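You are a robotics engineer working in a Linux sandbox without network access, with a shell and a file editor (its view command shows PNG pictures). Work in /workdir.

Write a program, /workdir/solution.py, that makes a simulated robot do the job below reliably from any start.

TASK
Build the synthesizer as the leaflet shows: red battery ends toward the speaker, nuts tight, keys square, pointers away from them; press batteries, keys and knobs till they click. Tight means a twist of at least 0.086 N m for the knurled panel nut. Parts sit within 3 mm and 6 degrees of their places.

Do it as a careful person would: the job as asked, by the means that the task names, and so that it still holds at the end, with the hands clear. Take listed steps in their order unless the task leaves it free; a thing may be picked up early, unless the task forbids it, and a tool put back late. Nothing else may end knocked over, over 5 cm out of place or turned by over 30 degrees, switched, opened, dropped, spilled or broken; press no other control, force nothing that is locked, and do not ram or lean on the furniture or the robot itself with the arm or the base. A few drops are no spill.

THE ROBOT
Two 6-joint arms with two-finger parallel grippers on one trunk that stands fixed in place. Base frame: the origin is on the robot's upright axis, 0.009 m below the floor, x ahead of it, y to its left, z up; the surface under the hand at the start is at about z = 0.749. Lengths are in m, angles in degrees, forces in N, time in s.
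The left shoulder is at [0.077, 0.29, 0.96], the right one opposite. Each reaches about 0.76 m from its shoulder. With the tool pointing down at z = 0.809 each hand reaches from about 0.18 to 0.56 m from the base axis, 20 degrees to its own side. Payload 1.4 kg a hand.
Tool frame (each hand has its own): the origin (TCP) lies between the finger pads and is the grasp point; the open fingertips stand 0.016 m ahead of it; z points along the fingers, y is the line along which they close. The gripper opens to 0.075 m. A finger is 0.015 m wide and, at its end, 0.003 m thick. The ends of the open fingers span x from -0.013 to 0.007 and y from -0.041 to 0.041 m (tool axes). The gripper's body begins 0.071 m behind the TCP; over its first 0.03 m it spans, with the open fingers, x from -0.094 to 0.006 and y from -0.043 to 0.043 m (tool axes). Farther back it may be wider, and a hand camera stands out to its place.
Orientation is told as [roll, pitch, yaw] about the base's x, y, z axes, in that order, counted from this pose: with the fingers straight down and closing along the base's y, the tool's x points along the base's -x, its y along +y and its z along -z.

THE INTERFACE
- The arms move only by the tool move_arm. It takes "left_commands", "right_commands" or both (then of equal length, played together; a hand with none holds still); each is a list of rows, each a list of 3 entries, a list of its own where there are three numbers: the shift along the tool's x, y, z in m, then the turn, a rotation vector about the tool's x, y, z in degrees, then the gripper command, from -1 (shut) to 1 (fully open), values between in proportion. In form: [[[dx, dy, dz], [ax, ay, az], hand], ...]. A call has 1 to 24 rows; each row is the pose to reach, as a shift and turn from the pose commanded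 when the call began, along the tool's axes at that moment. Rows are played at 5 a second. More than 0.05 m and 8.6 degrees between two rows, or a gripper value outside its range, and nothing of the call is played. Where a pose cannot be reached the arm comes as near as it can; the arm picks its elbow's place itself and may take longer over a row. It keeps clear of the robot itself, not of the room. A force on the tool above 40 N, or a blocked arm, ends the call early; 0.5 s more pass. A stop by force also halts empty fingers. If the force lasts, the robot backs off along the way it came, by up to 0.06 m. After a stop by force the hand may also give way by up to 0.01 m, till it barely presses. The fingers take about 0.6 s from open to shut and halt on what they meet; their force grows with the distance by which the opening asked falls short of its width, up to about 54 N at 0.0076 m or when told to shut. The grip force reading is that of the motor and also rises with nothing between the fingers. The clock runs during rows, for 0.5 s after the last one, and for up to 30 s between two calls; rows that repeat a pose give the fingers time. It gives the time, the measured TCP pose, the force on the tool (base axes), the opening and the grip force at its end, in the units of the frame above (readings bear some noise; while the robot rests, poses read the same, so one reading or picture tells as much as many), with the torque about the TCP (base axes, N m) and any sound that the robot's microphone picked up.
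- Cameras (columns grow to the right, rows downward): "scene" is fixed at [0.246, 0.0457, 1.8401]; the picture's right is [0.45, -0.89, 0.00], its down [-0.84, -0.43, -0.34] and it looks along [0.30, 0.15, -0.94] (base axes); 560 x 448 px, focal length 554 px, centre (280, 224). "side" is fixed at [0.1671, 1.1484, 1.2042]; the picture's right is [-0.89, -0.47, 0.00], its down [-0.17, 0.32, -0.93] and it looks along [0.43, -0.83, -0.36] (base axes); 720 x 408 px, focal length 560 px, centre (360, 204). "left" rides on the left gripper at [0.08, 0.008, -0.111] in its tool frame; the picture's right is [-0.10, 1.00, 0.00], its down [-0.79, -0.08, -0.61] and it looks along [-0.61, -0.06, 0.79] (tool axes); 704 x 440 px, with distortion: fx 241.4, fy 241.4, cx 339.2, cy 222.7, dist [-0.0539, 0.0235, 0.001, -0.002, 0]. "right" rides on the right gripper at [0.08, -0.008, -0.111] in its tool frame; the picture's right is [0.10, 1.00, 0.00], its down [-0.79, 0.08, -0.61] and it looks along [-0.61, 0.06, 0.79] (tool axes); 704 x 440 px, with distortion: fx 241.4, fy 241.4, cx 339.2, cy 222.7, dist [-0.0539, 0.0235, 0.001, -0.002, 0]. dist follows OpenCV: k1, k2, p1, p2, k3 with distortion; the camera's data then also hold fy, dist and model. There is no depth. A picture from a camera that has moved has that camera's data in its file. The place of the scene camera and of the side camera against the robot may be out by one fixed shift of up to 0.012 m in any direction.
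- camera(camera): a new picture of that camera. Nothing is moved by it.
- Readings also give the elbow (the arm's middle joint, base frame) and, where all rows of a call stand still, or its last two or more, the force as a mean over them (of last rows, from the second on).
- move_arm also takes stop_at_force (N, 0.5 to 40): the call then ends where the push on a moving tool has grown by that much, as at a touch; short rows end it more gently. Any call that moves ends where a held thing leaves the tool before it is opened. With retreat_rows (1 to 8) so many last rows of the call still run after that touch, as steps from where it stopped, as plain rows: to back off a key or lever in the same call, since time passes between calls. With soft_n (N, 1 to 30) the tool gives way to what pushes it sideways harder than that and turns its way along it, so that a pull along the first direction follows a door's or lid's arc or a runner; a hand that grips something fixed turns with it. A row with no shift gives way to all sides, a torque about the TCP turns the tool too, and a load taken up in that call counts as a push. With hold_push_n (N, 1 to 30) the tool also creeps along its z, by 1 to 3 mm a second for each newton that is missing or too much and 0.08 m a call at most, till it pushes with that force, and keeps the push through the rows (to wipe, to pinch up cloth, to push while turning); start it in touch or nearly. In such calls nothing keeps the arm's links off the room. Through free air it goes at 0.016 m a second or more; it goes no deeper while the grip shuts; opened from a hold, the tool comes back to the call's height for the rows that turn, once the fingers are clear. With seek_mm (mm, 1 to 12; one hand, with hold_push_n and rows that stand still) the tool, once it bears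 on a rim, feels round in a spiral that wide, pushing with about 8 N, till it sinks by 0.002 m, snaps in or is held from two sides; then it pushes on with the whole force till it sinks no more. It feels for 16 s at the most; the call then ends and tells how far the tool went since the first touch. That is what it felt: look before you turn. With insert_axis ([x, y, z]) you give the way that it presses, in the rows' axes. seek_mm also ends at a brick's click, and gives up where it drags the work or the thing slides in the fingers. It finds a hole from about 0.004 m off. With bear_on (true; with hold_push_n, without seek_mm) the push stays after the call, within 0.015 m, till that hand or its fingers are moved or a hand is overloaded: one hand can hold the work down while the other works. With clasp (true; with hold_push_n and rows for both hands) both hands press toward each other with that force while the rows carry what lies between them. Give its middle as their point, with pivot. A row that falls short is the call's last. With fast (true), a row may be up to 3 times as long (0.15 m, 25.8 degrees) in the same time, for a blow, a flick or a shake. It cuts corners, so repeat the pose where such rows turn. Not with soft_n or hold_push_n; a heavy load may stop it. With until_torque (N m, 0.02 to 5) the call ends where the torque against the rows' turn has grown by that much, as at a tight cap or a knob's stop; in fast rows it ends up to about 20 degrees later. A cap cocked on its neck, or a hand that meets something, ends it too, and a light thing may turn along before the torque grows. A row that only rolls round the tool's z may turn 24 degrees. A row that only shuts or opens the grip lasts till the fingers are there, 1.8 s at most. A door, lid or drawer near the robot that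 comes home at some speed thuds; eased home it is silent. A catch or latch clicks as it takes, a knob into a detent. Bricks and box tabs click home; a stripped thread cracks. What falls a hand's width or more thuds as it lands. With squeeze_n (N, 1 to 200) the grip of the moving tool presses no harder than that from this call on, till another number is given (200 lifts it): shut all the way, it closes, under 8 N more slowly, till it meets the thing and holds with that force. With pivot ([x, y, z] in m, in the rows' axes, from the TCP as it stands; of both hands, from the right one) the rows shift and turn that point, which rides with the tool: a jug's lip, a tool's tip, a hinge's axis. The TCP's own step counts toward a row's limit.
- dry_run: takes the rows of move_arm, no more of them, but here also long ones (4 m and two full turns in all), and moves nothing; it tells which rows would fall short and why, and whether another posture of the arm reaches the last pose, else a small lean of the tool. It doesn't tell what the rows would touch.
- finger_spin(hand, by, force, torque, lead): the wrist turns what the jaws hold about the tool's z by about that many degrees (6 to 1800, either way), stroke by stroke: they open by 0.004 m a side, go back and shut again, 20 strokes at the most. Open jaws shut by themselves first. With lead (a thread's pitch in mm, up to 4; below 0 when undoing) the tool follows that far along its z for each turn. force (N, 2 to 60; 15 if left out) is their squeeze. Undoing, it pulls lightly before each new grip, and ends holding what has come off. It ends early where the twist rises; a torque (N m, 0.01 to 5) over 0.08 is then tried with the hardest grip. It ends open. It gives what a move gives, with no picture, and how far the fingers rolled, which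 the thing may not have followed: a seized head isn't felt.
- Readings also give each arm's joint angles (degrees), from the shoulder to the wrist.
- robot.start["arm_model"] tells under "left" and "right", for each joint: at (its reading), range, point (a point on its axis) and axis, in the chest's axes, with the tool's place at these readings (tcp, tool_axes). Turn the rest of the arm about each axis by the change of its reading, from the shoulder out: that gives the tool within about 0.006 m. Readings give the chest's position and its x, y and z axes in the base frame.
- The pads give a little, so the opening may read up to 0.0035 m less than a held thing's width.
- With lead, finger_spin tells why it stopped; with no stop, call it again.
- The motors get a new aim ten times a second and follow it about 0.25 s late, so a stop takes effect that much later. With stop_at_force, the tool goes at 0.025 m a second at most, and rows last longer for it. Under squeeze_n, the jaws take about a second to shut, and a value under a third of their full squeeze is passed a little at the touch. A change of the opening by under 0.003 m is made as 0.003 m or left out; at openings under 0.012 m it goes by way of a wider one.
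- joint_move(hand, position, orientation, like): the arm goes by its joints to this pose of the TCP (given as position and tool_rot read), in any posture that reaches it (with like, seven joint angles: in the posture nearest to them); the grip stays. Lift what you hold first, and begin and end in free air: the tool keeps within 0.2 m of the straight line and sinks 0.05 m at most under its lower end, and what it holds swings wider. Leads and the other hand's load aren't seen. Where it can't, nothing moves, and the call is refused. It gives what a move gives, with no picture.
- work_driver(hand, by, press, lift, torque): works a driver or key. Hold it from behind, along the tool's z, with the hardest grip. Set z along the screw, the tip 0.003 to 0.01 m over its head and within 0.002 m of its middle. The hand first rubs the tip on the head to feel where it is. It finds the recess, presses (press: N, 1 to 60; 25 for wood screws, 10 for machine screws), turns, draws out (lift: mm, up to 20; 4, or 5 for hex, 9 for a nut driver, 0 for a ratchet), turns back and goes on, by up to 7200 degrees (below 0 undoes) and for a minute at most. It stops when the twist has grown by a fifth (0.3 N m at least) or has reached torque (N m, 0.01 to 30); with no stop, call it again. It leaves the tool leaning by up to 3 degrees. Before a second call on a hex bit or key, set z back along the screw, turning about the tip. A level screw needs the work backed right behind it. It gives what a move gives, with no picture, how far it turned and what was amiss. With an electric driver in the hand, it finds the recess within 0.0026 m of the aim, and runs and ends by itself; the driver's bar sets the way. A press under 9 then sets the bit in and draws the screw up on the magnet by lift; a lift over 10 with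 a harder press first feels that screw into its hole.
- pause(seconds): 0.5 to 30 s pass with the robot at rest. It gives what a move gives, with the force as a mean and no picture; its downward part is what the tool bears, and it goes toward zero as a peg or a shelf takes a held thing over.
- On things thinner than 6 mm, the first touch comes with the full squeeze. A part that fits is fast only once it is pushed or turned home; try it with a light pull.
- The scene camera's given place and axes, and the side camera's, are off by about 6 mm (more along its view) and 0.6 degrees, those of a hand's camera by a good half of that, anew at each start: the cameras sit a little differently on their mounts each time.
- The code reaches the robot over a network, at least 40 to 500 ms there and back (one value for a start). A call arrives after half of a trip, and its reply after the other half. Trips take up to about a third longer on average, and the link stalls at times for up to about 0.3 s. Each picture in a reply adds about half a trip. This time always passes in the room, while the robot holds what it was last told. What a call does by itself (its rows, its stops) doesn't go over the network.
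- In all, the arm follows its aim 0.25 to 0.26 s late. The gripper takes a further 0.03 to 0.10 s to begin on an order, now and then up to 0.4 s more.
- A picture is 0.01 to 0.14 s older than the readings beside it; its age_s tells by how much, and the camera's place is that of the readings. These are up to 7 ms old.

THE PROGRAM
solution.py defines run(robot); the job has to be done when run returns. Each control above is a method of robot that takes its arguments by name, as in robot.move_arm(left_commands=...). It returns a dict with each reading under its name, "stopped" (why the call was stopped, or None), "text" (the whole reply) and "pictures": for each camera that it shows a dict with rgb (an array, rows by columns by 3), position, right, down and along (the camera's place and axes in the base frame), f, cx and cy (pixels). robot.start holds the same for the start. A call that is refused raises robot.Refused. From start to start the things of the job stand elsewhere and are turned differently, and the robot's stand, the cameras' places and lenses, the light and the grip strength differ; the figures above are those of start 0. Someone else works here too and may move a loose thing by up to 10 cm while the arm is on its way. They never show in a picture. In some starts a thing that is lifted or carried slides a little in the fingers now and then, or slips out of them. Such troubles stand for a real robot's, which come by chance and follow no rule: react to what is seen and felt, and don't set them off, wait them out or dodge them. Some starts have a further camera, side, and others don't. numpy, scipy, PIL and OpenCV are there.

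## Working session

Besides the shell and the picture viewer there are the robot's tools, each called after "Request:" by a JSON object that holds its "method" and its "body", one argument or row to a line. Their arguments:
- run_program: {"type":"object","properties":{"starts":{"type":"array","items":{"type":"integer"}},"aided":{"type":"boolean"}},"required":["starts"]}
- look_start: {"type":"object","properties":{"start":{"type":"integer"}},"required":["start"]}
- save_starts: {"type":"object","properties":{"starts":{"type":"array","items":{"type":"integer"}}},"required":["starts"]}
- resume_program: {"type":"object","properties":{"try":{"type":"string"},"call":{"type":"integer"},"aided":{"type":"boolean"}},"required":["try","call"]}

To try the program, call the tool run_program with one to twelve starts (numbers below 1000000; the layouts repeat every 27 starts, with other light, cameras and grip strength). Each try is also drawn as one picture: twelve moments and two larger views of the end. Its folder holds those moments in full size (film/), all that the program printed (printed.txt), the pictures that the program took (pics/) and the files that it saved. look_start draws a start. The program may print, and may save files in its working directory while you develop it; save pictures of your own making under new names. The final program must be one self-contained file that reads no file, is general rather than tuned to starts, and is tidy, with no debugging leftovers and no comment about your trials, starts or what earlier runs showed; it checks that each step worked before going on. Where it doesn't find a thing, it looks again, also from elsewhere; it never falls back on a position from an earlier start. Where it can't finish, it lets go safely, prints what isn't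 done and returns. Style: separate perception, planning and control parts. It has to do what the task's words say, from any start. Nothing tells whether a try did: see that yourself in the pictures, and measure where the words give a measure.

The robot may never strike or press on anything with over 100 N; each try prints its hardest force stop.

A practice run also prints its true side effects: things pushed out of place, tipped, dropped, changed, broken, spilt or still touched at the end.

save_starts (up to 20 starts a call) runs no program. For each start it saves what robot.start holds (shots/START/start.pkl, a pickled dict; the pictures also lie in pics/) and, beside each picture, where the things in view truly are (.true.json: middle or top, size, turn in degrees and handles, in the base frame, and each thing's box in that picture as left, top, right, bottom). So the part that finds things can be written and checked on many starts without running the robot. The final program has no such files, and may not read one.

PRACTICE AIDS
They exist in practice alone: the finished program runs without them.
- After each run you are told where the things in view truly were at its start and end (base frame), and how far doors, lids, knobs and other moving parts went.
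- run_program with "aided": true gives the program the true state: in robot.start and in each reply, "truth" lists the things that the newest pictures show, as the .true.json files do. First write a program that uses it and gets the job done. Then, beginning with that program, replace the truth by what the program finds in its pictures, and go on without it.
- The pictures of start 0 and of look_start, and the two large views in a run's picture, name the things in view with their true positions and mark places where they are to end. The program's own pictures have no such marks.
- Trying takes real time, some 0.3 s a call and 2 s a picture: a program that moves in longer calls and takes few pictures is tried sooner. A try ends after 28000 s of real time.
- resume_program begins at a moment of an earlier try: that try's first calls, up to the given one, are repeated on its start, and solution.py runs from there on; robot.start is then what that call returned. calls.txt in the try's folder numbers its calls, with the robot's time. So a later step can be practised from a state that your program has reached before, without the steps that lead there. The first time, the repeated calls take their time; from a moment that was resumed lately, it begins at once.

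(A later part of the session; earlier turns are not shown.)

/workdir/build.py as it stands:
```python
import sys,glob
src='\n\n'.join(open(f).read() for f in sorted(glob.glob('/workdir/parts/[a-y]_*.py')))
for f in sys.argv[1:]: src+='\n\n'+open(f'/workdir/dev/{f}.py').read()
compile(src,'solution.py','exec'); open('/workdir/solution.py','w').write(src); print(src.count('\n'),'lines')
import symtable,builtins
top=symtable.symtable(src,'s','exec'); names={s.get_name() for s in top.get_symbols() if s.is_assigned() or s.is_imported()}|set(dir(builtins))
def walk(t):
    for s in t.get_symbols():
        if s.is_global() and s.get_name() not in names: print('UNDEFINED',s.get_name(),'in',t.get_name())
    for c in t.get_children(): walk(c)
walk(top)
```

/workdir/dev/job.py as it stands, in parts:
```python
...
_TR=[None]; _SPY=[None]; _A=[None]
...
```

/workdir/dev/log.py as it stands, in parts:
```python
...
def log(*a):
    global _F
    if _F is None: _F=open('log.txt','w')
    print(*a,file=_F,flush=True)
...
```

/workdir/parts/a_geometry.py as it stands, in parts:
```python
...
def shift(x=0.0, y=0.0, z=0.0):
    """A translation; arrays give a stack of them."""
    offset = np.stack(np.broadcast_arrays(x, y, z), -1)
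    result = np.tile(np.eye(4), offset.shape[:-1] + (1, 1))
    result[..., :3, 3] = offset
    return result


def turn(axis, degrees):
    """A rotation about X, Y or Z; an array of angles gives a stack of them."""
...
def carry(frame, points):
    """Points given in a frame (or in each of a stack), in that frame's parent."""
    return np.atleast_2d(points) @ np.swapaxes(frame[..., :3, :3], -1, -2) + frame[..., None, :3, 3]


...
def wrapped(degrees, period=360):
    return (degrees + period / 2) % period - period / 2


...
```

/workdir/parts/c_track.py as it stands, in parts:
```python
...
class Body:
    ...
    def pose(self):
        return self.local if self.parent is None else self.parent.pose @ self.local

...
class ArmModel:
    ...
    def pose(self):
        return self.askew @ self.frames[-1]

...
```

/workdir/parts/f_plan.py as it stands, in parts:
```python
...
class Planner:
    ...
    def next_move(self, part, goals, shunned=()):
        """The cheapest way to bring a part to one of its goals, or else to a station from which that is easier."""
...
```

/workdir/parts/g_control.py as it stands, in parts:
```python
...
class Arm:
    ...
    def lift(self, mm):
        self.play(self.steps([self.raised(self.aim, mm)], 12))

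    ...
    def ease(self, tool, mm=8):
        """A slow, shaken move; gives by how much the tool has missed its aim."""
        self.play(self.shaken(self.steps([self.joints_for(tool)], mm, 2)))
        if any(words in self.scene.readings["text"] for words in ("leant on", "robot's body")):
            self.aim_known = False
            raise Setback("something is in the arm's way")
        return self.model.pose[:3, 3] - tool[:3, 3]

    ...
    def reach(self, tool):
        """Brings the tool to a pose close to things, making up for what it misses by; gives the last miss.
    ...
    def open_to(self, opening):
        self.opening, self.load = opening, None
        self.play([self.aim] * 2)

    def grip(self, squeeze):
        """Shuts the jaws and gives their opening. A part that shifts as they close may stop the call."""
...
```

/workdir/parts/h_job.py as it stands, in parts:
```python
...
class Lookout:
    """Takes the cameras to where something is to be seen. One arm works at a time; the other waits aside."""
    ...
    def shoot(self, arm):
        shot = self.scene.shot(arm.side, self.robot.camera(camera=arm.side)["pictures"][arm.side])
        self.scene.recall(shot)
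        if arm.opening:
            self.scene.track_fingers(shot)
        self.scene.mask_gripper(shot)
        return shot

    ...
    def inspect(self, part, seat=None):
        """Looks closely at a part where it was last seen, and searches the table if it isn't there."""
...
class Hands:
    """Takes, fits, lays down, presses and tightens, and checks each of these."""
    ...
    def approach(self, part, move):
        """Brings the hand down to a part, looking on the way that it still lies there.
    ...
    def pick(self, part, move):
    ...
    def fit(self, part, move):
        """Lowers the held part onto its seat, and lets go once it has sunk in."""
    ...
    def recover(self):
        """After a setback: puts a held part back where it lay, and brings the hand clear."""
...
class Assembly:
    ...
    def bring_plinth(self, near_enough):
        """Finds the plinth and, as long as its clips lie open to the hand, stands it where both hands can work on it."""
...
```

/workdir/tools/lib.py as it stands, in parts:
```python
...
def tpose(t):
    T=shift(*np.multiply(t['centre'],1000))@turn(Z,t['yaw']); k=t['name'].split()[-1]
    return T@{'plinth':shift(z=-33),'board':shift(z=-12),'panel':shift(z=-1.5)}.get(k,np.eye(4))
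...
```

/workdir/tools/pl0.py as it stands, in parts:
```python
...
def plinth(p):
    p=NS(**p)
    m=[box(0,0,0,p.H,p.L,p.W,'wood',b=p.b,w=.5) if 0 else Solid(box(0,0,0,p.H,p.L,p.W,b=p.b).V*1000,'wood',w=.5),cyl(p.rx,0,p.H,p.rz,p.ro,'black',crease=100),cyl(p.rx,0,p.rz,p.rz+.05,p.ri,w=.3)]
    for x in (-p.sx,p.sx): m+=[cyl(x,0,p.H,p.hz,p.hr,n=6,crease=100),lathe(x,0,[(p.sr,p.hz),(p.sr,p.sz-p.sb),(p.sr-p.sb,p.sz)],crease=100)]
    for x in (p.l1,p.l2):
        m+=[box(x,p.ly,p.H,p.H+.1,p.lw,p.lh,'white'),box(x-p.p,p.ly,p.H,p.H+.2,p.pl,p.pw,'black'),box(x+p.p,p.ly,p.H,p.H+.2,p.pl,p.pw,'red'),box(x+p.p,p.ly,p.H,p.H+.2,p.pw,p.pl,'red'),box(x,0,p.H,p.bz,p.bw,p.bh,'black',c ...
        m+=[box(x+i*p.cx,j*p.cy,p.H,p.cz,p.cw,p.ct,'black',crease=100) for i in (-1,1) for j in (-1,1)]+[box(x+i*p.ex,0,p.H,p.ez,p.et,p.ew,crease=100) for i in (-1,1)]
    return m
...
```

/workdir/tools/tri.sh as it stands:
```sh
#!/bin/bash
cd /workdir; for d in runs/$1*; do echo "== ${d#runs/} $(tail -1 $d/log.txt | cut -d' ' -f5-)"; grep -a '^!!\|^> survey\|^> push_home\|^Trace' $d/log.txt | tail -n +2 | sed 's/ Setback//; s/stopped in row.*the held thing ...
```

```bash
cd /workdir; cat dev/e6.py; cat dev/job.py; cat dev/log.py
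```

```text
_last=[None]
def _inst6(self,part,seat,*a,_f=Assembly.install):
    if _SPY[0].n>=716:
        p=_last[0]; arm=self.lookout.use('left'); log('EXP',_true(p))
        def z():
            self.lookout.shoot(arm); log('Z',[(t['name'],t['centre']) for t in _TR[0] if 'key' in t['name'] or 'plinth' in t['name']])
        z()
        log('PUSH',self.hands.push_home(p)); z()
        mv=self.planner.next_move(p,p.pose[None]); self.hands.pick(p,mv); z()
        raise KeyError('END')
    _last[0]=part; _f(self,part,seat,*a)
Assembly.install=_inst6
_job_run=_final_run
def _ypr(T): return Rotation.from_matrix(T[:3,:3]).as_euler('ZYX',True).round(1)
def _true(b):
    c=[t for t in _TR[0] or [] if b.name in t['name']]
    if not c or not b.parent: return ''
    t=min(c,key=lambda t:norm(tpose(t)[:3,3]-b.pose[:3,3])); return f"[true d {(b.pose[:3,3]-tpose(t)[:3,3]).round(1)} yaw {wrapped(heading(b.pose[:,0])-t['yaw']):.1f} tilt {t['tilt']}]"
_TR=[None]; _SPY=[None]; _A=[None]
def _body(b): return f"{b.name} in {getattr(b.parent,'name',getattr(b.parent,'side',None))} {b.local[:3,3].round(1)} {_ypr(b.local)}"
def _fmt(a):
    if isinstance(a,Body): return a.name
    if isinstance(a,Move): return f"Move({a.cost:.1f} {a.side} w{a.grasp.width:.0f} t{180-lean(a.grasp.grips):.0f} x{a.grasp.grips[0,3]:.0f} {'final' if a.final else 'relay'} to {a.goal[:3,3].round()} {heading(a.goal[:,0]):.0f})"
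    if isinstance(a,(bool,np.bool_,int,str)): return str(a)
    if isinstance(a,float): return f'{a:.1f}'
    if isinstance(a,np.ndarray) and a.ndim==1: return str(a.round(1))
    return ''
def _wrap(cls,name,pre=False,post=None):
    f=getattr(cls,name)
    def g(self,*a,**k):
        if pre: log(f'> {name}',*map(_fmt,a),f"#{_SPY[0].n} t{_SPY[0].last['time']:.0f}")
        try: r=f(self,*a,**k)
        except (Setback,Lost) as e:
            if not hasattr(e,'seen'): e.seen=1; log('!!',name,type(e).__name__,e,f'#{_SPY[0].n}')
            raise
        if post: log(f'   {name}',_fmt(r),post(self,*a))
        return r
    setattr(cls,name,g)
def _after_survey(self): return ''.join(f'\n      {_body(b)} {_true(b)}' for b in self.scene.trays+self.scene.parts)
for _n in ('bring_plinth','install'): _wrap(Assembly,_n,True)
_wrap(Assembly,'plan')
def sits(kind,miss,proud,_f=sits):
    r=_f(kind,miss,proud); import sys; p=sys._getframe(1).f_locals['part']; log(f'   sits {r} {rel(np.eye(4),miss).round(1)} {_true(p)}'); return r
_wrap(Assembly,'amiss',True)
for _n in ('pick','lay','drag','fit','push_home','tighten','recover'): _wrap(Hands,_n,True,(lambda *a:'') if _n in('fit','push_home') else None)
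_wrap(Hands,'see_load',post=lambda s,arm,shot:rel(np.eye(4),arm.load.local@s.taken_from.grasp.grips).round(1))
_wrap(Lookout,'survey',True,_after_survey)
_wrap(Lookout,'inspect',True,lambda s,p,*a:_body(p)+_true(p))
_wrap(Finder,'long_thing',post=lambda s,b,*a:_body(b))
def _rub(self,tool,a,b,_f=Arm.rub):
    _f(self,tool,a,b); log('   rub',(self.model.pose-tool)[:3,3].round(1))
Arm.rub=_rub
_wrap(Arm,'grip',post=lambda *a:'')
_wrap(Arm,'press',post=lambda s,f:f'snapped {s.snapped}')
_wrap(Arm,'wrench',post=lambda s,*a:f"lag {(s.aim-s.model.reading)[5]:.1f} T {s.scene.readings[s.side+'_ft_torque']}")
def _ease(self,tool,mm=8,_f=Arm.ease):
    r=_f(self,tool,mm)
    import sys; L=sys._getframe(1).f_locals
    if mm<8 or norm(r)>2: log('   ease',mm,r.round(1),f"o{L['offset']}" if 'offset' in L else '')
    return r
Arm.ease=_ease
_CAP=4300
def _track(self,shot,body,*a,_f=Scene.track,**k):
    r=_f(self,shot,body,*a,**k); import sys
    if body.kind!='fingers' and sys._getframe(1).f_code.co_name not in('views','follow','long_thing'):
        f=r or self.measure(shot,body); log(f"     see #{_SPY[0].n} {body.kind} {'' if r else 'NO '}{f.score:.2f}/{f.share:.2f}")
    return r
Scene.track=_track
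def _sight(self,part,views,count,near,rise,_f=Finder.sightings):
    r=_f(self,part,views,count,near,rise); log('     sight',part.name,round(rise),*[f'{s.score:.2f}@{s.place[0,3]:.0f},{s.place[1,3]:.0f},t{lean(s.place):.0f}' for s in sorted(r,key=lambda s:-s.score)[:count+1]]); return r
Finder.sightings=_sight
def _init(self,robot,_f=Assembly.__init__): _A[0]=self; _f(self,robot)
Assembly.__init__=_init
_SF=[]
def _shot(s,side,d,_f=Scene.shot):
    if not _SF: _SF.append(open('states.pkl','wb'))
    names={id(b):i for i,b in enumerate(s.belief.members)}
    pickle.dump((_SPY[0].n,[s.belief.covariance]+[(names.get(id(b.parent)),b.local) if hasattr(b,'local') else (b.errors,b.reading,b.opening) for b in s.belief.members]),_SF[0]); _SF[0].flush()
    return _f(s,side,d)
Scene.shot=_shot
def _install(self,part,seat,*a,_f=Assembly.install):
    try: _f(self,part,seat,*a)
    except Lost:
        if part.kind not in('nut','knob','key'): raise
        log('!! SKIPPED',part.name); print('SKIPPED',part.name); self.to_do.remove(part); part.parent=part.parent or self.scene.table
Assembly.install=_install; Assembly.ATTEMPTS=8
def main(robot):
    _SPY[0]=robot; cam=robot.camera
    def camera(**k):
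        if robot.last['time']>_CAP: raise KeyError('TIME')
        r=cam(**k); _TR[0]=r.get('truth'); return r
    robot.camera=camera
    _job_run(robot); log('LEFT',len(_A[0].to_do))
# ---- dev harness
import pickle, time, os, traceback
np.set_printoptions(precision=2,suppress=True,linewidth=170); cv2.setNumThreads(1)
_F=None
def log(*a):
    global _F
    if _F is None: _F=open('log.txt','w')
    print(*a,file=_F,flush=True)
class Spy:
    def __init__(s,robot):
        s.robot=robot; s.start=robot.start; s.Refused=robot.Refused; s.n=0; s.last=robot.start; s.f=open('replies.pkl','wb'); pickle.dump(robot.start,s.f)
    def __getattr__(s,name):
        def call(**kw):
            s.n+=1
            try: r=getattr(s.robot,name)(**kw)
            except s.Refused as e: log('  #',s.n,name,'REFUSED',e); pickle.dump((name,kw,str(e)),s.f); raise
            keep=dict(r); keep['pictures']={c:{**p,'rgb':cv2.imencode('.png',p['rgb'],[cv2.IMWRITE_PNG_COMPRESSION,1])[1]} for c,p in r['pictures'].items()}
            pickle.dump((name,kw,keep),s.f); s.f.flush()
            if name!='camera':
                s.last=r; t=[l for l in r['text'].split('\n') if l and not l.startswith(('left_','right_','chest','time','stop')) and 'joints allow' not in l]
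                if t or r['stopped']: log('  #',s.n,name,r['time'],(r['stopped'] or '').split('): ')[-1][:60],t)
            return r
        return call
class Hybrid:
    def __init__(s,robot):
        st=os.getcwd().split('start')[-1].split('_')[0]
        run,n=[l.split() for l in open('/workdir/resume.txt') if l.split()[0].split('start')[-1].split('_')[0]==st][-1]
        f=open(f'/workdir/runs/{run}/replies.pkl','rb'); s.start=pickle.load(f); s.R=[pickle.load(f) for _ in range(int(n))]; s.robot=robot; s.Refused=robot.Refused; s.last=s.start
    def __getattr__(s,name):
        def call(**kw):
            while name=='camera' and s.R and s.R[0][0]!='camera': s.R.pop(0)
            if not s.R: return getattr(s.robot,name)(**kw)
            if name!='camera' and s.R[0][0]=='camera': return s.last
            r=s.R.pop(0)[2]
            if not s.R: log('=== LIVE')
            if isinstance(r,str): raise s.Refused(r)
            if name!='camera': s.last=r
            return {**r,'pictures':{c:{**p,'rgb':cv2.imdecode(p['rgb'],1)} for c,p in r['pictures'].items()}}
        return call
def rel(a,b):
    t=twist_between(a,b); return np.r_[t[:3],np.degrees(t[3:])]
def tpose(t):
    T=shift(*np.multiply(t['centre'],1000))@turn(Z,t['yaw']); k=t['name'].split()[-1]
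    return T@{'plinth':shift(z=-33),'board':shift(z=-12),'panel':shift(z=-1.5)}.get(k,np.eye(4))
def polar(h,az,r,z,tilt=0,yaw=0): return shift(*SHOULDERS[h][:2],z)@turn(Z,az)@shift(r)@turn(Z,yaw)@turn(Y,-tilt)@FINGERS_DOWN
_final_run=globals().get("run")
def run(robot):
    t0=time.process_time(); spy=Spy(Hybrid(robot) if robot.start['time']>0 else robot)
    try: main(spy)
    except Exception: log(traceback.format_exc()); print('CRASH')
    import resource; log('mem',resource.getrusage(resource.RUSAGE_SELF).ru_maxrss//1024,'cpu',round(time.process_time()-t0),'calls',spy.n,'time',spy.last['time'])
```

```bash
cd /workdir && cat > dev/verdict.py <<'EOF'
def _verdict():
    seen={}
    for t in _TL[-4:]:
        P=[x for x in t or [] if 'panel' in x['name'] and 'nut' not in x['name']]
        for x in t if P else []:
            p=carry(inv(tpose(P[0])),np.multiply(x['centre'],1000))[0]; k='K' if 'knob' in x['name'] else 'k' if 'key' in x['name'] else 'n' if 'nut' in x['name'] else ''
            if abs(p[0])<130 and abs(p[1])<30 and p[2]>0 and k: seen[(k,round(p[0]/20))]=(wrapped(x['yaw']-P[0]['yaw'],{'K':360,'k':90,'n':1}[k]),p[2])
    return ' '.join(f'{k[0]}{v[0]:+.0f}/{v[1]:.0f}' for k,v in sorted(seen.items()))
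_TL=[]
def _shoot(self,arm,_f=Lookout.shoot):
    r=_f(self,arm); _TL.append(_TR[0]); return r
Lookout.shoot=_shoot
def _amiss(self,*a,_f=Assembly.amiss):
    r=_f(self,*a); log('VERDICT',_verdict()); return r
Assembly.amiss=_amiss
EOF
cat > dev/e7.py <<'EOF'
_ST=int(os.getcwd().split('start')[-1].split('_')[0]) if 'start' in os.getcwd() else 1
_rng=np.random.default_rng(_ST); _did=set()
def _fit7(self,part,move,_f=Hands.fit):
    if _ST%3==0 and part.name in('battery','circuit board','nut','green knob','key') and part.name not in _did:
        _did.add(part.name); d=_rng.uniform(15,70); a=_rng.uniform(0,360); y=_rng.uniform(-8,8); p=self.scene.plinth; old=p.pose
        p.local=p.local@turn(Z,a)@shift(d)@turn(Z,y-a); move=move._replace(goal=p.pose@inv(old)@move.goal); log(f'!! INJECT plinth {d:.0f} {a:.0f} {y:.0f}')
    return _f(self,part,move)
Hands.fit=_fit7
def _build7(self,_f=Assembly.build):
    _f(self)
    if _ST%3!=1: return
    log('!! EXPERIMENT'); p=self.scene.knobs[2]; seat=p.local.copy(); mv=self.planner.next_move(p,p.pose[None]); H=self.hands
    def z(arm): self.lookout.shoot(arm); log('!! Z',[(t['name'][:5],t['centre'],t['yaw']) for t in _TR[0] if 'green' in t['name'] or 'front' in t['name']])
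    arm=H.approach(p,mv); T=p.pose@mv.grasp.grips; z(arm); arm.reach(T); arm.grip(200); arm.ease(p.pose@turn(Z,10)@mv.grasp.grips); arm.open_to(30); arm.lift(35); z(arm)
    self.bring_plinth(60); self.lookout.inspect(p,seat); mv=self.planner.next_move(p,p.pose[None])
    try: H.pick(p,mv); z(arm); H.fit(p,mv._replace(goal=self.scene.plinth.pose@seat))
    except Setback: H.recover()
    z(arm)
Assembly.build=_build7
EOF
rm -rf runs/023* ; python build.py log job verdict e7; df -h /workdir | tail -1
```

```text
2341 lines
/dev/vda        252G  5.4G   76G   7% /
```

Request:
{"method": "run_program", "body": {
  "starts": [108,109,110,111,112,113,114,115,116,117],
  "aided": true
}}

```text
start 108: the program ran to its end; ended at 4303 s after 1754 calls; force stops 0; side effects: sy green is still touched; picture: runs/027_start108/film.png
truly, at the start (base frame, m): synthesizer plinth middle [0.487, 0.238, 0.782], turned 44.0 degrees; speaker middle [0.47, 0.462, 0.767], turned -3.0 degrees; circuit board middle [0.669, 0.608, 0.776], turned 97.0 degrees; front panel middle [0.611, -0.097, 0.769], turned -98.0 degrees; battery middle [0.418, 0.572, 0.756], turned -27.0 degrees; battery middle [0.529, 0.626, 0.767], turned 77.0 degrees; knurled panel nut middle [0.439, 0.051, 0.764], turned -71.0 degrees; knurled panel nut middle [0.516, 0.058, 0.756], turned 105.0 degrees; key cap middle [0.541, -0.069, 0.764], turned 7.0 degrees; key cap middle [0.536, -0.102, 0.764], turned -100.0 degrees; key cap middle [0.405, 0.077, 0.756], turned -139.0 degrees; key cap middle [0.554, -0.032, 0.764], turned 61.0 degrees; key cap middle [0.564, 0.047, 0.761], turned -159.0 degrees; red knob middle [0.327, -0.02, 0.757], turned 86.0 degrees; yellow knob middle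 [0.41, -0.142, 0.765], turned 109.0 degrees; green knob middle [0.508, -0.137, 0.765], turned -87.0 degrees
truly, at the end (base frame, m): synthesizer plinth middle [0.335, 0.147, 0.782], turned -105.0 degrees; speaker middle [0.318, 0.081, 0.777], turned -91.0 degrees; circuit board middle [0.336, 0.146, 0.803], turned -105.0 degrees; front panel middle [0.335, 0.147, 0.802], turned -105.0 degrees; battery middle [0.337, 0.154, 0.778], turned -105.0 degrees; battery middle [0.353, 0.214, 0.778], turned -105.0 degrees; knurled panel nut middle [0.305, 0.033, 0.81], turned -123.0 degrees; knurled panel nut middle [0.366, 0.261, 0.81], turned -3.0 degrees; key cap middle [0.312, 0.111, 0.812], turned 75.0 degrees; key cap middle [0.302, 0.073, 0.812], turned -14.0 degrees; key cap middle [0.343, 0.227, 0.812], turned 75.0 degrees; key cap middle [0.322, 0.15, 0.812], turned 76.0 degrees; key cap middle [0.565, 0.052, 0.758], turned -150.0 degrees; red knob middle [0.363, 0.201, 0.813], turned -105.0 degrees; yellow knob middle [0.353, 0.162, 0.813], turned -106.0 degrees; green knob middle [0.342, 0.124, 0.83], turned -104.0 degrees
SKIPPED green knob
SKIPPED key
CRASH

start 109: the program ran to its end; ended at 2705 s after 1123 calls; force stops 0; side effects: none; picture: runs/027_start109/film.png
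truly, at the start (base frame, m): synthesizer plinth middle [0.47, 0.173, 0.775], turned -15.0 degrees; speaker middle [0.555, 0.404, 0.76], turned 165.0 degrees; circuit board middle [0.675, 0.399, 0.768], turned -111.0 degrees; front panel middle [0.574, -0.118, 0.762], turned -101.0 degrees; battery middle [0.544, 0.566, 0.757], turned 64.0 degrees; battery middle [0.457, 0.389, 0.757], turned -177.0 degrees; knurled panel nut middle [0.35, -0.159, 0.757], turned -2.0 degrees; knurled panel nut middle [0.336, -0.047, 0.75], turned 86.0 degrees; key cap middle [0.522, -0.093, 0.757], turned 119.0 degrees; key cap middle [0.402, 0.06, 0.752], turned 64.0 degrees; key cap middle [0.528, -0.043, 0.757], turned 105.0 degrees; key cap middle [0.486, -0.152, 0.757], turned -101.0 degrees; key cap middle [0.476, -0.201, 0.757], turned -101.0 degrees; red knob middle [0.503, 0.049, 0.751], turned 175.0 degrees; yellow knob middle [0.269, -0.109, 0.75], turned -107.0 degrees; green knob middle [0.468, -0.06, 0.758], turned -65.0 degrees
truly, at the end (base frame, m): synthesizer plinth middle [0.348, 0.229, 0.775], turned -91.0 degrees; speaker middle [0.348, 0.161, 0.77], turned 33.0 degrees; circuit board middle [0.348, 0.228, 0.796], turned -91.0 degrees; front panel middle [0.348, 0.23, 0.795], turned -90.0 degrees; battery middle [0.349, 0.299, 0.772], turned -91.0 degrees; battery middle [0.348, 0.237, 0.772], turned -91.0 degrees; knurled panel nut middle [0.346, 0.111, 0.803], turned 123.0 degrees; knurled panel nut middle [0.349, 0.347, 0.803], turned 74.0 degrees; key cap middle [0.334, 0.229, 0.806], turned 179.0 degrees; key cap middle [0.335, 0.309, 0.806], turned -91.0 degrees; key cap middle [0.334, 0.269, 0.806], turned 179.0 degrees; key cap middle [0.333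, 0.189, 0.806], turned 179.0 degrees; key cap middle [0.333, 0.149, 0.806], turned -1.0 degrees; red knob middle [0.361, 0.288, 0.806], turned -89.0 degrees; yellow knob middle [0.361, 0.248, 0.806], turned -91.0 degrees; green knob middle [0.36, 0.208, 0.806], turned -90.0 degrees
SKIPPED nut

start 110: the program ran to its end; ended at 1805 s after 814 calls; force stops 0; side effects: none; picture: runs/027_start110/film.png
truly, at the start (base frame, m): synthesizer plinth middle [0.43, 0.248, 0.771], turned 30.0 degrees; speaker middle [0.391, 0.537, 0.756], turned 42.0 degrees; circuit board middle [0.487, 0.593, 0.768], turned -85.0 degrees; front panel middle [0.539, -0.019, 0.758], turned -90.0 degrees; battery middle [0.407, 0.699, 0.753], turned -91.0 degrees; battery middle [0.255, 0.564, 0.745], turned -111.0 degrees; knurled panel nut middle [0.331, 0.031, 0.753], turned 33.0 degrees; knurled panel nut middle [0.412, -0.04, 0.753], turned 176.0 degrees; key cap middle [0.466, 0.066, 0.753], turned -82.0 degrees; key cap middle [0.459, 0.032, 0.753], turned -90.0 degrees; key cap middle [0.457, -0.071, 0.753], turned 129.0 degrees; key cap middle [0.466, -0.157, 0.749], turned 2.0 degrees; key cap middle [0.459, -0.118, 0.753], turned -90.0 degrees; red knob middle [0.34, -0.076, 0.754], turned 13.0 degrees; yellow knob middle [0.327, -0.115, 0.754], turned 178.0 degrees; green knob middle [0.368, -0.135, 0.754], turned -172.0 degrees
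truly, at the end (base frame, m): synthesizer plinth middle [0.288, 0.272, 0.771], turned -92.0 degrees; speaker middle [0.286, 0.204, 0.766], turned -65.0 degrees; circuit board middle [0.288, 0.272, 0.792], turned -92.0 degrees; front panel middle [0.288, 0.272, 0.791], turned -92.0 degrees; battery middle [0.291, 0.342, 0.768], turned -93.0 degrees; battery middle [0.289, 0.28, 0.769], turned -92.0 degrees; knurled panel nut middle [0.292, 0.39, 0.799], turned 24.0 degrees; knurled panel nut middle [0.284, 0.154, 0.799], turned 76.0 degrees; key cap middle [0.277, 0.353, 0.802], turned 89.0 degrees; key cap middle [0.275, 0.313, 0.802], turned -2.0 degrees; key cap middle [0.274, 0.273, 0.802], turned 178.0 degrees; key cap middle [0.271, 0.193, 0.802], turned -92.0 degrees; key cap middle [0.272, 0.233, 0.802], turned -2.0 degrees; red knob middle [0.303, 0.332, 0.802], turned -89.0 degrees; yellow knob middle [0.302, 0.292, 0.802], turned -92.0 degrees; green knob middle [0.3, 0.252, 0.802], turned -92.0 degrees

start 111: the program ran to its end; ended at 2818 s after 1104 calls; force stops 0; side effects: none; picture: runs/027_start111/film.png
truly, at the start (base frame, m): synthesizer plinth middle [0.406, 0.155, 0.778], turned 175.0 degrees; speaker middle [0.62, 0.508, 0.763], turned -149.0 degrees; circuit board middle [0.649, 0.374, 0.775], turned -110.0 degrees; front panel middle [0.597, -0.189, 0.764], turned -99.0 degrees; battery middle [0.469, 0.409, 0.76], turned -177.0 degrees; battery middle [0.548, 0.354, 0.76], turned 109.0 degrees; knurled panel nut middle [0.446, -0.045, 0.759], turned 77.0 degrees; knurled panel nut middle [0.417, -0.077, 0.759], turned 141.0 degrees; key cap middle [0.571, -0.044, 0.755], turned -31.0 degrees; key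 cap middle [0.526, -0.127, 0.759], turned -99.0 degrees; key cap middle [0.549, -0.093, 0.759], turned 57.0 degrees; key cap middle [0.51, -0.226, 0.759], turned -99.0 degrees; key cap middle [0.541, -0.19, 0.759], turned 10.0 degrees; red knob middle [0.332, -0.007, 0.753], turned 69.0 degrees; yellow knob middle [0.311, -0.065, 0.753], turned 114.0 degrees; green knob middle [0.348, -0.165, 0.753], turned 2.0 degrees
truly, at the end (base frame, m): synthesizer plinth middle [0.348, 0.174, 0.778], turned -90.0 degrees; speaker middle [0.349, 0.105, 0.773], turned 84.0 degrees; circuit board middle [0.349, 0.173, 0.799], turned -90.0 degrees; front panel middle [0.348, 0.174, 0.798], turned -90.0 degrees; battery middle [0.348, 0.244, 0.774], turned -90.0 degrees; battery middle [0.348, 0.182, 0.774], turned -90.0 degrees; knurled panel nut middle [0.348, 0.292, 0.806], turned -151.0 degrees; knurled panel nut middle [0.349, 0.056, 0.806], turned 7.0 degrees; key cap middle [0.334, 0.253, 0.808], turned 90.0 degrees; key cap middle [0.335, 0.173, 0.808], turned 1.0 degrees; key cap middle [0.334, 0.213, 0.808], turned 90.0 degrees; key cap middle [0.335, 0.093, 0.808], turned -89.0 degrees; key cap middle [0.335, 0.133, 0.808], turned 91.0 degrees; red knob middle [0.361, 0.233, 0.808], turned -89.0 degrees; yellow knob middle [0.361, 0.193, 0.808], turned -90.0 degrees; green knob middle [0.362, 0.153, 0.808], turned -90.0 degrees

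start 112: the program ran to its end; ended at 1994 s after 903 calls; force stops 0; side effects: none; picture: runs/027_start112/film.png
truly, at the start (base frame, m): synthesizer plinth middle [0.391, 0.241, 0.766], turned 52.0 degrees; speaker middle [0.393, 0.465, 0.751], turned -175.0 degrees; circuit board middle [0.575, 0.526, 0.764], turned -91.0 degrees; front panel middle [0.546, -0.091, 0.753], turned -97.0 degrees; battery middle [0.394, 0.514, 0.748], turned -6.0 degrees; battery middle [0.461, 0.559, 0.748], turned 13.0 degrees; knurled panel nut middle [0.227, -0.038, 0.74], turned 165.0 degrees; knurled panel nut middle [0.292, -0.027, 0.74], turned -127.0 degrees; key cap middle [0.357, 0.08, 0.74], turned -73.0 degrees; key cap middle [0.473, -0.031, 0.748], turned -97.0 degrees; key cap middle [0.467, -0.081, 0.748], turned -97.0 degrees; key cap middle [0.461, -0.13, 0.748], turned -97.0 degrees; key cap middle [0.454, -0.18, 0.748], turned -97.0 degrees; red knob middle [0.415, -0.184, 0.749], turned 37.0 degrees; yellow knob middle [0.397, 0.05, 0.749], turned -121.0 degrees; green knob middle [0.23, 0.056, 0.741], turned 132.0 degrees
truly, at the end (base frame, m): synthesizer plinth middle [0.328, 0.274, 0.766], turned -76.0 degrees; speaker middle [0.344, 0.208, 0.761], turned 107.0 degrees; circuit board middle [0.328, 0.274, 0.788], turned -76.0 degrees; front panel middle [0.327, 0.275, 0.787], turned -76.0 degrees; battery middle [0.326, 0.282, 0.763], turned -76.0 degrees; battery middle [0.311, 0.342, 0.763], turned -75.0 degrees; knurled panel nut middle [0.357, 0.16, 0.795], turned -114.0 degrees; knurled panel nut middle [0.299, 0.389, 0.795], turned -146.0 degrees; key cap middle [0.295, 0.349, 0.797], turned 15.0 degrees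; key cap middle [0.304, 0.31, 0.797], turned 104.0 degrees; key cap middle [0.314, 0.271, 0.797], turned 14.0 degrees; key cap middle [0.324, 0.232, 0.797], turned -75.0 degrees; key cap middle [0.334, 0.193, 0.797], turned -166.0 degrees; red knob middle [0.326, 0.336, 0.797], turned -77.0 degrees; yellow knob middle [0.335, 0.297, 0.797], turned -75.0 degrees; green knob middle [0.345, 0.258, 0.797], turned -75.0 degrees

start 113: the program ran to its end; ended at 851 s after 355 calls; force stops 0; side effects: none; picture: runs/027_start113/film.png
truly, at the start (base frame, m): synthesizer plinth middle [0.311, 0.236, 0.777], turned 20.0 degrees; speaker middle [0.414, 0.422, 0.762], turned -48.0 degrees; circuit board middle [0.572, 0.429, 0.772], turned 61.0 degrees; front panel middle [0.542, -0.109, 0.763], turned -96.0 degrees; battery middle [0.494, 0.569, 0.759], turned 96.0 degrees; battery middle [0.321, 0.488, 0.751], turned 4.0 degrees; knurled panel nut middle [0.361, -0.11, 0.758], turned -97.0 degrees; knurled panel nut middle [0.208, 0.036, 0.75], turned 173.0 degrees; key cap middle [0.49, -0.015, 0.758], turned 158.0 degrees; key cap middle [0.467, -0.052, 0.758], turned -96.0 degrees; key cap middle [0.486, -0.096, 0.758], turned -150.0 degrees; key cap middle [0.458, -0.151, 0.758], turned -96.0 degrees; key cap middle [0.454, -0.211, 0.758], turned -20.0 degrees; red knob middle [0.361, -0.053, 0.76], turned -61.0 degrees; yellow knob middle [0.324, -0.117, 0.76], turned -35.0 degrees; green knob middle [0.392, -0.21, 0.76], turned -173.0 degrees
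truly, at the end (base frame, m): synthesizer plinth middle [0.294, 0.202, 0.777], turned -89.0 degrees; speaker middle [0.295, 0.134, 0.772], turned -57.0 degrees; circuit board middle [0.294, 0.202, 0.798], turned -89.0 degrees; front panel middle [0.363, 0.195, 0.745], turned -89.0 degrees; battery middle [0.292, 0.272, 0.773], turned -89.0 degrees; battery middle [0.293, 0.21, 0.773], turned -89.0 degrees; knurled panel nut middle [0.361, -0.11, 0.758], turned -97.0 degrees; knurled panel nut middle [0.208, 0.036, 0.75], turned 173.0 degrees; key cap middle [0.49, -0.015, 0.758], turned 158.0 degrees; key cap middle [0.467, -0.052, 0.758], turned -96.0 degrees; key cap middle [0.486, -0.096, 0.758], turned -150.0 degrees; key cap middle [0.458, -0.151, 0.758], turned -96.0 degrees; key cap middle [0.454, -0.211, 0.758], turned -20.0 degrees; red knob middle [0.361, -0.053, 0.76], turned -61.0 degrees; yellow knob middle [0.324, -0.117, 0.76], turned -35.0 degrees; green knob middle [0.392, -0.21, 0.76], turned -173.0 degrees
Stopped: the front panel can't be brought home. Not done: front panel, nut, nut, red knob, yellow knob, green knob, blue knob, key, key, key, key, key

start 114: the program ran to its end; ended at 4306 s after 1598 calls; force stops 0; side effects: none; picture: runs/027_start114/film.png
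truly, at the start (base frame, m): synthesizer plinth middle [0.48, 0.292, 0.768], turned 66.0 degrees; speaker middle [0.262, 0.473, 0.745], turned -27.0 degrees; circuit board middle [0.543, 0.682, 0.763], turned -84.0 degrees; front panel middle [0.659, 0.027, 0.755], turned -83.0 degrees; battery middle [0.301, 0.526, 0.742], turned -37.0 degrees; battery middle [0.463, 0.485, 0.75], turned 132.0 degrees; knurled panel nut middle [0.407, 0.059, 0.743], turned 96.0 degrees; knurled panel nut middle [0.498, -0.043, 0.75], turned -179.0 degrees; key cap middle [0.567, 0.116, 0.75], turned -83.0 degrees; key cap middle [0.573, 0.066, 0.75], turned -83.0 degrees; key cap middle [0.579, 0.017, 0.75], turned -83.0 degrees; key cap middle [0.586, -0.033, 0.75], turned -83.0 degrees; key cap middle [0.592, -0.082, 0.75], turned -83.0 degrees; red knob middle [0.366, -0.073, 0.743], turned -134.0 degrees; yellow knob middle [0.534, -0.108, 0.751], turned 41.0 degrees; green knob middle [0.506, 0.044, 0.751], turned 147.0 degrees
truly, at the end (base frame, m): synthesizer plinth middle [0.277, 0.216, 0.767], turned -16.0 degrees; speaker middle [0.342, 0.197, 0.763], turned -40.0 degrees; circuit board middle [0.276, 0.215, 0.788], turned -16.0 degrees; front panel middle [0.276, 0.215, 0.787], turned -16.0 degrees; battery middle [0.21, 0.235, 0.763], turned -17.0 degrees; battery middle [0.269, 0.218, 0.763], turned -16.0 degrees; knurled panel nut middle [0.415, 0.293, 0.743], turned 29.0 degrees; knurled panel nut middle [0.426, 0.173, 0.742], turned -158.0 degrees; key cap middle [0.339, -0.061, 0.742], turned -180.0 degrees; key cap middle [0.573, 0.066, 0.75], turned -83.0 degrees; key cap middle [0.579, 0.017, 0.75], turned -83.0 degrees; key cap middle [0.586, -0.033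, 0.75], turned -83.0 degrees; key cap middle [0.592, -0.082, 0.75], turned -83.0 degrees; red knob middle [0.26, 0.233, 0.798], turned -8.0 degrees; yellow knob middle [0.299, 0.222, 0.798], turned -33.0 degrees; green knob middle [0.337, 0.011, 0.743], turned 64.0 degrees
SKIPPED nut
SKIPPED nut
SKIPPED green knob
CRASH

start 115: the program ran to its end; ended at 2021 s after 844 calls; force stops 0; side effects: none; picture: runs/027_start115/film.png
truly, at the start (base frame, m): synthesizer plinth middle [0.468, 0.124, 0.765], turned -20.0 degrees; speaker middle [0.313, 0.461, 0.742], turned 55.0 degrees; circuit board middle [0.587, 0.407, 0.762], turned -97.0 degrees; front panel middle [0.604, -0.147, 0.751], turned -92.0 degrees; battery middle [0.441, 0.36, 0.747], turned 55.0 degrees; battery middle [0.397, 0.315, 0.747], turned 1.0 degrees; knurled panel nut middle [0.256, -0.163, 0.738], turned -21.0 degrees; knurled panel nut middle [0.466, -0.021, 0.746], turned -123.0 degrees; key cap middle [0.552, -0.028, 0.746], turned 77.0 degrees; key cap middle [0.526, -0.094, 0.746], turned -92.0 degrees; key cap middle [0.53, -0.136, 0.746], turned -175.0 degrees; key cap middle [0.522, -0.194, 0.746], turned -92.0 degrees; key cap middle [0.518, -0.289, 0.738], turned -127.0 degrees; red knob middle [0.434, -0.196, 0.748], turned 101.0 degrees; yellow knob middle [0.264, -0.075, 0.74], turned -34.0 degrees; green knob middle [0.385, -0.283, 0.74], turned 72.0 degrees
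truly, at the end (base frame, m): synthesizer plinth middle [0.305, 0.092, 0.765], turned -86.0 degrees; speaker middle [0.309, 0.024, 0.76], turned 44.0 degrees; circuit board middle [0.304, 0.093, 0.786], turned -86.0 degrees; front panel middle [0.304, 0.092, 0.785], turned -86.0 degrees; battery middle [0.299, 0.162, 0.761], turned -86.0 degrees; battery middle [0.304, 0.1, 0.761], turned -86.0 degrees; knurled panel nut middle [0.313, -0.026, 0.793], turned -96.0 degrees; knurled panel nut middle [0.296, 0.21, 0.793], turned 137.0 degrees; key cap middle [0.285, 0.171, 0.795], turned -86.0 degrees; key cap middle [0.287, 0.131, 0.795], turned 4.0 degrees; key cap middle [0.29, 0.091, 0.795], turned -86.0 degrees; key cap middle [0.293, 0.052, 0.795], turned -176.0 degrees; key cap middle [0.296, 0.012, 0.795], turned -175.0 degrees; red knob middle [0.313, 0.153, 0.795], turned -85.0 degrees; yellow knob middle [0.316, 0.113, 0.795], turned -87.0 degrees; green knob middle [0.319, 0.074, 0.795], turned -85.0 degrees

start 116: the program ran to its end; ended at 2901 s after 1041 calls; force stops 0; side effects: none; picture: runs/027_start116/film.png
truly, at the start (base frame, m): synthesizer plinth middle [0.286, 0.098, 0.775], turned 17.0 degrees; speaker middle [0.36, 0.52, 0.76], turned -138.0 degrees; circuit board middle [0.58, 0.368, 0.768], turned -103.0 degrees; front panel middle [0.551, -0.152, 0.761], turned -92.0 degrees; battery middle [0.318, 0.42, 0.749], turned 87.0 degrees; battery middle [0.279, 0.425, 0.749], turned 80.0 degrees; knurled panel nut middle [0.353, -0.26, 0.756], turned -72.0 degrees; knurled panel nut middle [0.233, -0.014, 0.748], turned 27.0 degrees; key cap middle [0.453, -0.004, 0.748], turned -172.0 degrees; key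 cap middle [0.473, -0.099, 0.756], turned -92.0 degrees; key cap middle [0.471, -0.149, 0.756], turned -92.0 degrees; key cap middle [0.502, -0.051, 0.756], turned -157.0 degrees; key cap middle [0.483, -0.184, 0.756], turned 133.0 degrees; red knob middle [0.361, -0.193, 0.758], turned 26.0 degrees; yellow knob middle [0.306, -0.139, 0.75], turned 77.0 degrees; green knob middle [0.399, -0.126, 0.758], turned -110.0 degrees
truly, at the end (base frame, m): synthesizer plinth middle [0.29, 0.155, 0.775], turned -86.0 degrees; speaker middle [0.295, 0.087, 0.77], turned -133.0 degrees; circuit board middle [0.291, 0.154, 0.796], turned -86.0 degrees; front panel middle [0.29, 0.155, 0.795], turned -86.0 degrees; battery middle [0.29, 0.163, 0.772], turned -86.0 degrees; battery middle [0.286, 0.224, 0.772], turned -86.0 degrees; knurled panel nut middle [0.298, 0.037, 0.803], turned -87.0 degrees; knurled panel nut middle [0.283, 0.272, 0.803], turned 106.0 degrees; key cap middle [0.272, 0.233, 0.805], turned 93.0 degrees; key cap middle [0.277, 0.153, 0.805], turned 4.0 degrees; key cap middle [0.279, 0.113, 0.805], turned 4.0 degrees; key cap middle [0.274, 0.193, 0.805], turned 4.0 degrees; key cap middle [0.282, 0.073, 0.805], turned -176.0 degrees; red knob middle [0.3, 0.215, 0.805], turned -85.0 degrees; yellow knob middle [0.302, 0.175, 0.805], turned -87.0 degrees; green knob middle [0.305, 0.135, 0.805], turned -87.0 degrees

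start 117: the program ran to its end; ended at 3003 s after 1322 calls; force stops 3, the hardest at 40 N; side effects: none; picture: runs/027_start117/film.png
truly, at the start (base frame, m): synthesizer plinth middle [0.383, 0.135, 0.769], turned 154.0 degrees; speaker middle [0.401, 0.417, 0.746], turned 10.0 degrees; circuit board middle [0.662, 0.419, 0.761], turned -112.0 degrees; front panel middle [0.634, -0.188, 0.755], turned -93.0 degrees; battery middle [0.382, 0.301, 0.743], turned 140.0 degrees; battery middle [0.436, 0.51, 0.751], turned 13.0 degrees; knurled panel nut middle [0.527, -0.109, 0.75], turned 116.0 degrees; knurled panel nut middle [0.34, -0.147, 0.742], turned -1.0 degrees; key cap middle [0.395, -0.033, 0.742], turned 46.0 degrees; key cap middle [0.466, -0.036, 0.742], turned -159.0 degrees; key cap middle [0.554, -0.162, 0.75], turned 70.0 degrees; key cap middle [0.568, -0.059, 0.75], turned -17.0 degrees; key cap middle [0.539, -0.329, 0.745], turned -19.0 degrees; red knob middle [0.321, -0.045, 0.744], turned 80.0 degrees; yellow knob middle [0.453, -0.274, 0.752], turned 151.0 degrees; green knob middle [0.499, -0.325, 0.744], turned -80.0 degrees
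truly, at the end (base frame, m): synthesizer plinth middle [0.334, 0.135, 0.769], turned -91.0 degrees; speaker middle [0.333, 0.067, 0.764], turned 47.0 degrees; circuit board middle [0.334, 0.136, 0.79], turned -91.0 degrees; front panel middle [0.334, 0.136, 0.789], turned -91.0 degrees; battery middle [0.334, 0.143, 0.766], turned -91.0 degrees; battery middle [0.335, 0.205, 0.765], turned -91.0 degrees; knurled panel nut middle [0.336, 0.253, 0.797], turned -177.0 degrees; knurled panel nut middle [0.333, 0.017, 0.797], turned -61.0 degrees; key cap middle [0.322, 0.216, 0.799], turned 179.0 degrees; key cap middle [0.321, 0.176, 0.799], turned -91.0 degrees; key cap middle [0.32, 0.096, 0.799], turned 90.0 degrees; key cap middle [0.32, 0.136, 0.799], turned -1.0 degrees; key cap middle [0.319, 0.056, 0.799], turned -91.0 degrees; red knob middle [0.348, 0.195, 0.799], turned -89.0 degrees; yellow knob middle [0.348, 0.155, 0.799], turned -90.0 degrees; green knob middle [0.347, 0.115, 0.799], turned -89.0 degrees
SKIPPED key
```

```bash
cd /workdir && rm -rf runs/027*/pics; bash tools/tri.sh 027 | cut -c1-1900; grep -a "VERDICT\|!! Z" runs/027*/log.txt | cut -c6-200
```

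```text
== 027_start108 calls 1754 time 4302.6
INJECT plinth 62 228 -6;fit Displaced the plinth isn't where it was #108;survey #152;INJECT plinth 34 86 -7;fit Displaced the plinth isn't where it was #290;INJECT plinth 41 322 -1;fit Displaced the plinth isn't where it was #396;INJECT plinth 49 192 1;fit out of reach #743;lay something lies under the green knob #768;fit the green knob doesn't go onto its seat #868;fit the green knob doesn't go onto its seat #939;fit the green knob doesn't go onto its seat #1016;fit the green knob doesn't go onto its seat #1086;install Lost the green knob can't be brought home #1116;SKIPPED green knob;push_home blue knob #1151;push_home blue knob #1169;push_home blue knob #1188;pick the fingers don't get around the key #1238;pick the fingers don't get around the key #1257;pick the fingers don't get around the key #1274;INJECT plinth 38 44 8;fit Displaced the plinth isn't where it was #1317;pick out of reach #1371;pick the key isn't well between the fingers #1388;plan the key is out of reach #1396;plan the key is out of reach #1404;plan the key is out of reach #1412;plan the key is out of reach #1420;plan the key is out of reach #1428;plan the key is out of reach #1436;install Lost the key can't be brought home #1438;SKIPPED key;fit the green knob doesn't go onto its seat #1629;fit the green knob doesn't go onto its seat #1705;Traceback (most recent call last):;
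== 027_start109 calls 1123 time 2705.0
fit DROP #206;pick the nut isn't well between the fingers #302;pick the nut isn't where it was #361;install Lost the nut can't be brought home #531;SKIPPED nut;push_home green knob #773;EXPERIMENT;Z [('front', [0.344, 0.23, 0.795], -90.0), ('green', [0.357, 0.209, 0.806], -90.0)];Z [('front', [0.344, 0.23, 0.795], -90.0), ('green', [0.357, 0.209, 0.806], -89.0)];Z [('front', [0.345, 0.23, 0.809], -90.0), ('green', [0.358, 0.209, 0.819], -89.0)];fit Displaced the plinth isn't where it was #1115;Z [('front', [0.348, 0.23, 0.795], -90.0), ('green', [0.36, 0.208, 0.806], -90.0)];
== 027_start110 calls 814 time 1805.4
pick the red knob isn't where it was #455;
== 027_start111 calls 1104 time 2818.0
INJECT plinth 23 61 0;pick the circuit board has slipped out #190;INJECT plinth 51 276 -6;fit Displaced the plinth isn't where it was #231;lay something lies under the circuit board #235;INJECT plinth 59 349 -4;fit Displaced the plinth isn't where it was #352;INJECT plinth 26 122 3;fit out of reach #735;lay DROP #809;INJECT plinth 19 150 -2;
== 027_start112 calls 903 time 1994.3
EXPERIMENT;Z [('front', [0.324, 0.274, 0.787], -76.0), ('green', [0.342, 0.257, 0.797], -76.0)];Z [('front', [0.324, 0.274, 0.787], -76.0), ('green', [0.342, 0.258, 0.797], -75.0)];Z [('front', [0.324, 0.274, 0.802], -76.0), ('green', [0.342, 0.258, 0.813], -75.0)];fit Displaced the plinth isn't under the hand #895;Z [('front', [0.327, 0.275, 0.787], -76.0), ('green', [0.345, 0.258, 0.797], -75.0)];
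== 027_start113 calls 355 time 850.8
fit DROP #228;install Lost the front panel can't be brought home #352;
== 027_start114 calls 1598 time 4305.5
INJECT plinth 55 51 -1;fit Displaced the plinth isn't where it was #84;INJECT plinth 54 219 2;fit Displaced the plinth isn't where it was #231;pick the fingers don't get around the front panel #310;INJECT plinth 39 185 6;survey #399;survey #441;inspect Lost the nut isn't to be found #483;SKIPPED nut;tighten Displaced the plinth isn't where it was #518;survey #538;survey #638;survey #686;install Lost the nut can't be brought home #806;SKIPPED nut;push_home red knob #846;push_home red knob #863;push_home red knob #881;push_home yellow knob #957;push_home yellow knob #976;push_home yellow knob #994;INJECT plinth 21 58 -8;fit Displaced the plinth isn't where it was #1030;fit the green knob doesn't go onto its seat #1112;fit the green knob doesn't go onto its seat #1194;fit the green knob doesn't go onto its seat #1265;fit the green knob doesn't go onto its seat #1352;fit the green knob doesn't go onto its seat #1416;fit the green knob doesn't go onto its seat #1482;install Lost the green knob can't be brought home #1488;SKIPPED green knob;push_home blue knob #1523;Traceback (most recent call last):;
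== 027_start115 calls 844 time 2020.6
EXPERIMENT;Z [('front', [0.297, 0.088, 0.785], -90.0), ('green', [0.31, 0.069, 0.795], -90.0)];Z [('front', [0.293, 0.088, 0.785], -83.0), ('green', [0.308, 0.07, 0.795], -83.0)];Z [('front', [0.293, 0.09, 0.797], -83.0), ('green', [0.308, 0.072, 0.808], -83.0)];Z [('front', [0.304, 0.092, 0.785], -86.0), ('green', [0.319, 0.074, 0.795], -85.0)];
== 027_start116 calls 1041 time 2900.6
pick the red knob isn't where it was #485;pick the blue knob isn't where it was #640;push_home blue knob #703;pick the fingers don't get around the key #733;pick the key isn't well between the fingers #780;pick the fingers don't get around the key #799;
== 027_start117 calls 1322 time 3002.5
INJECT plinth 63 57 2;fit Displaced the plinth isn't where it was #87;INJECT plinth 35 185 -3;fit Displaced the plinth isn't where it was #218;INJECT plinth 53 141 -5;fit Displaced the plinth isn't where it was #354;INJECT plinth 46 310 -3;fit Displaced the plinth isn't where it was #719;pick stopped in row 5 (right hand): the force on the tool passed its limit at 40 N (the readings are from afte;pick the fingers don't get around the key #851;INJECT plinth 15 317 6;install Lost the key can't be brought home #1173;SKIPPED key;lay DROP #1222;
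027_start108/log.txt:VERDICT K+0/12 K-1/12 k+0/12 k+1/12 k+0/12 k+1/12 n+0/10 n+0/10
027_start109/log.txt:VERDICT K+1/12 K+0/12 K+0/12 k+0/12 k+0/12 k-1/12 k+0/12 k-1/12 n+0/10 n+0/10
027_start109/log.txt:!! Z [('front', [0.344, 0.23, 0.795], -90.0), ('green', [0.357, 0.209, 0.806], -90.0)]
027_start109/log.txt:!! Z [('front', [0.344, 0.23, 0.795], -90.0), ('green', [0.357, 0.209, 0.806], -89.0)]
027_start109/log.txt:!! Z [('front', [0.345, 0.23, 0.809], -90.0), ('green', [0.358, 0.209, 0.819], -89.0)]
027_start109/log.txt:!! Z [('front', [0.348, 0.23, 0.795], -90.0), ('green', [0.36, 0.208, 0.806], -90.0)]
027_start110/log.txt:VERDICT K+3/12 K+0/12 K+0/12 k+1/12 k+0/12 k+0/12 k+0/12 k+0/12 n+0/10 n+0/10
027_start111/log.txt:VERDICT K+1/12 K+0/12 K+0/12 k+0/12 k+0/12 k+1/12 k+1/12 k+1/12 n+0/10 n+0/10
027_start112/log.txt:VERDICT K-1/12 K+1/12 K+0/12 k+1/12 k+0/12 k+0/12 k+1/12 k+0/12 n+0/10 n+0/10
027_start112/log.txt:!! Z [('front', [0.324, 0.274, 0.787], -76.0), ('green', [0.342, 0.257, 0.797], -76.0)]
027_start112/log.txt:!! Z [('front', [0.324, 0.274, 0.787], -76.0), ('green', [0.342, 0.258, 0.797], -75.0)]
027_start112/log.txt:!! Z [('front', [0.324, 0.274, 0.802], -76.0), ('green', [0.342, 0.258, 0.813], -75.0)]
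027_start112/log.txt:!! Z [('front', [0.327, 0.275, 0.787], -76.0), ('green', [0.345, 0.258, 0.797], -75.0)]
027_start115/log.txt:VERDICT K+1/12 K-1/12 K+0/12 k+0/12 k+0/12 k+0/12 k+0/12 k+0/12 n+0/10 n+0/10
027_start115/log.txt:!! Z [('front', [0.297, 0.088, 0.785], -90.0), ('green', [0.31, 0.069, 0.795], -90.0)]
027_start115/log.txt:!! Z [('front', [0.293, 0.088, 0.785], -83.0), ('green', [0.308, 0.07, 0.795], -83.0)]
027_start115/log.txt:!! Z [('front', [0.293, 0.09, 0.797], -83.0), ('green', [0.308, 0.072, 0.808], -83.0)]
027_start115/log.txt:!! Z [('front', [0.304, 0.092, 0.785], -86.0), ('green', [0.319, 0.074, 0.795], -85.0)]
027_start116/log.txt:VERDICT K+1/12 K-1/12 K-1/12 k-1/12 k+0/12 k+0/12 k+0/12 k+0/12 n+0/10 n+0/10
027_start117/log.txt:VERDICT K+2/12 K+1/12 K+2/12 k+0/12 k+0/12 k+0/12 k+1/12 n+0/10 n+0/10
```

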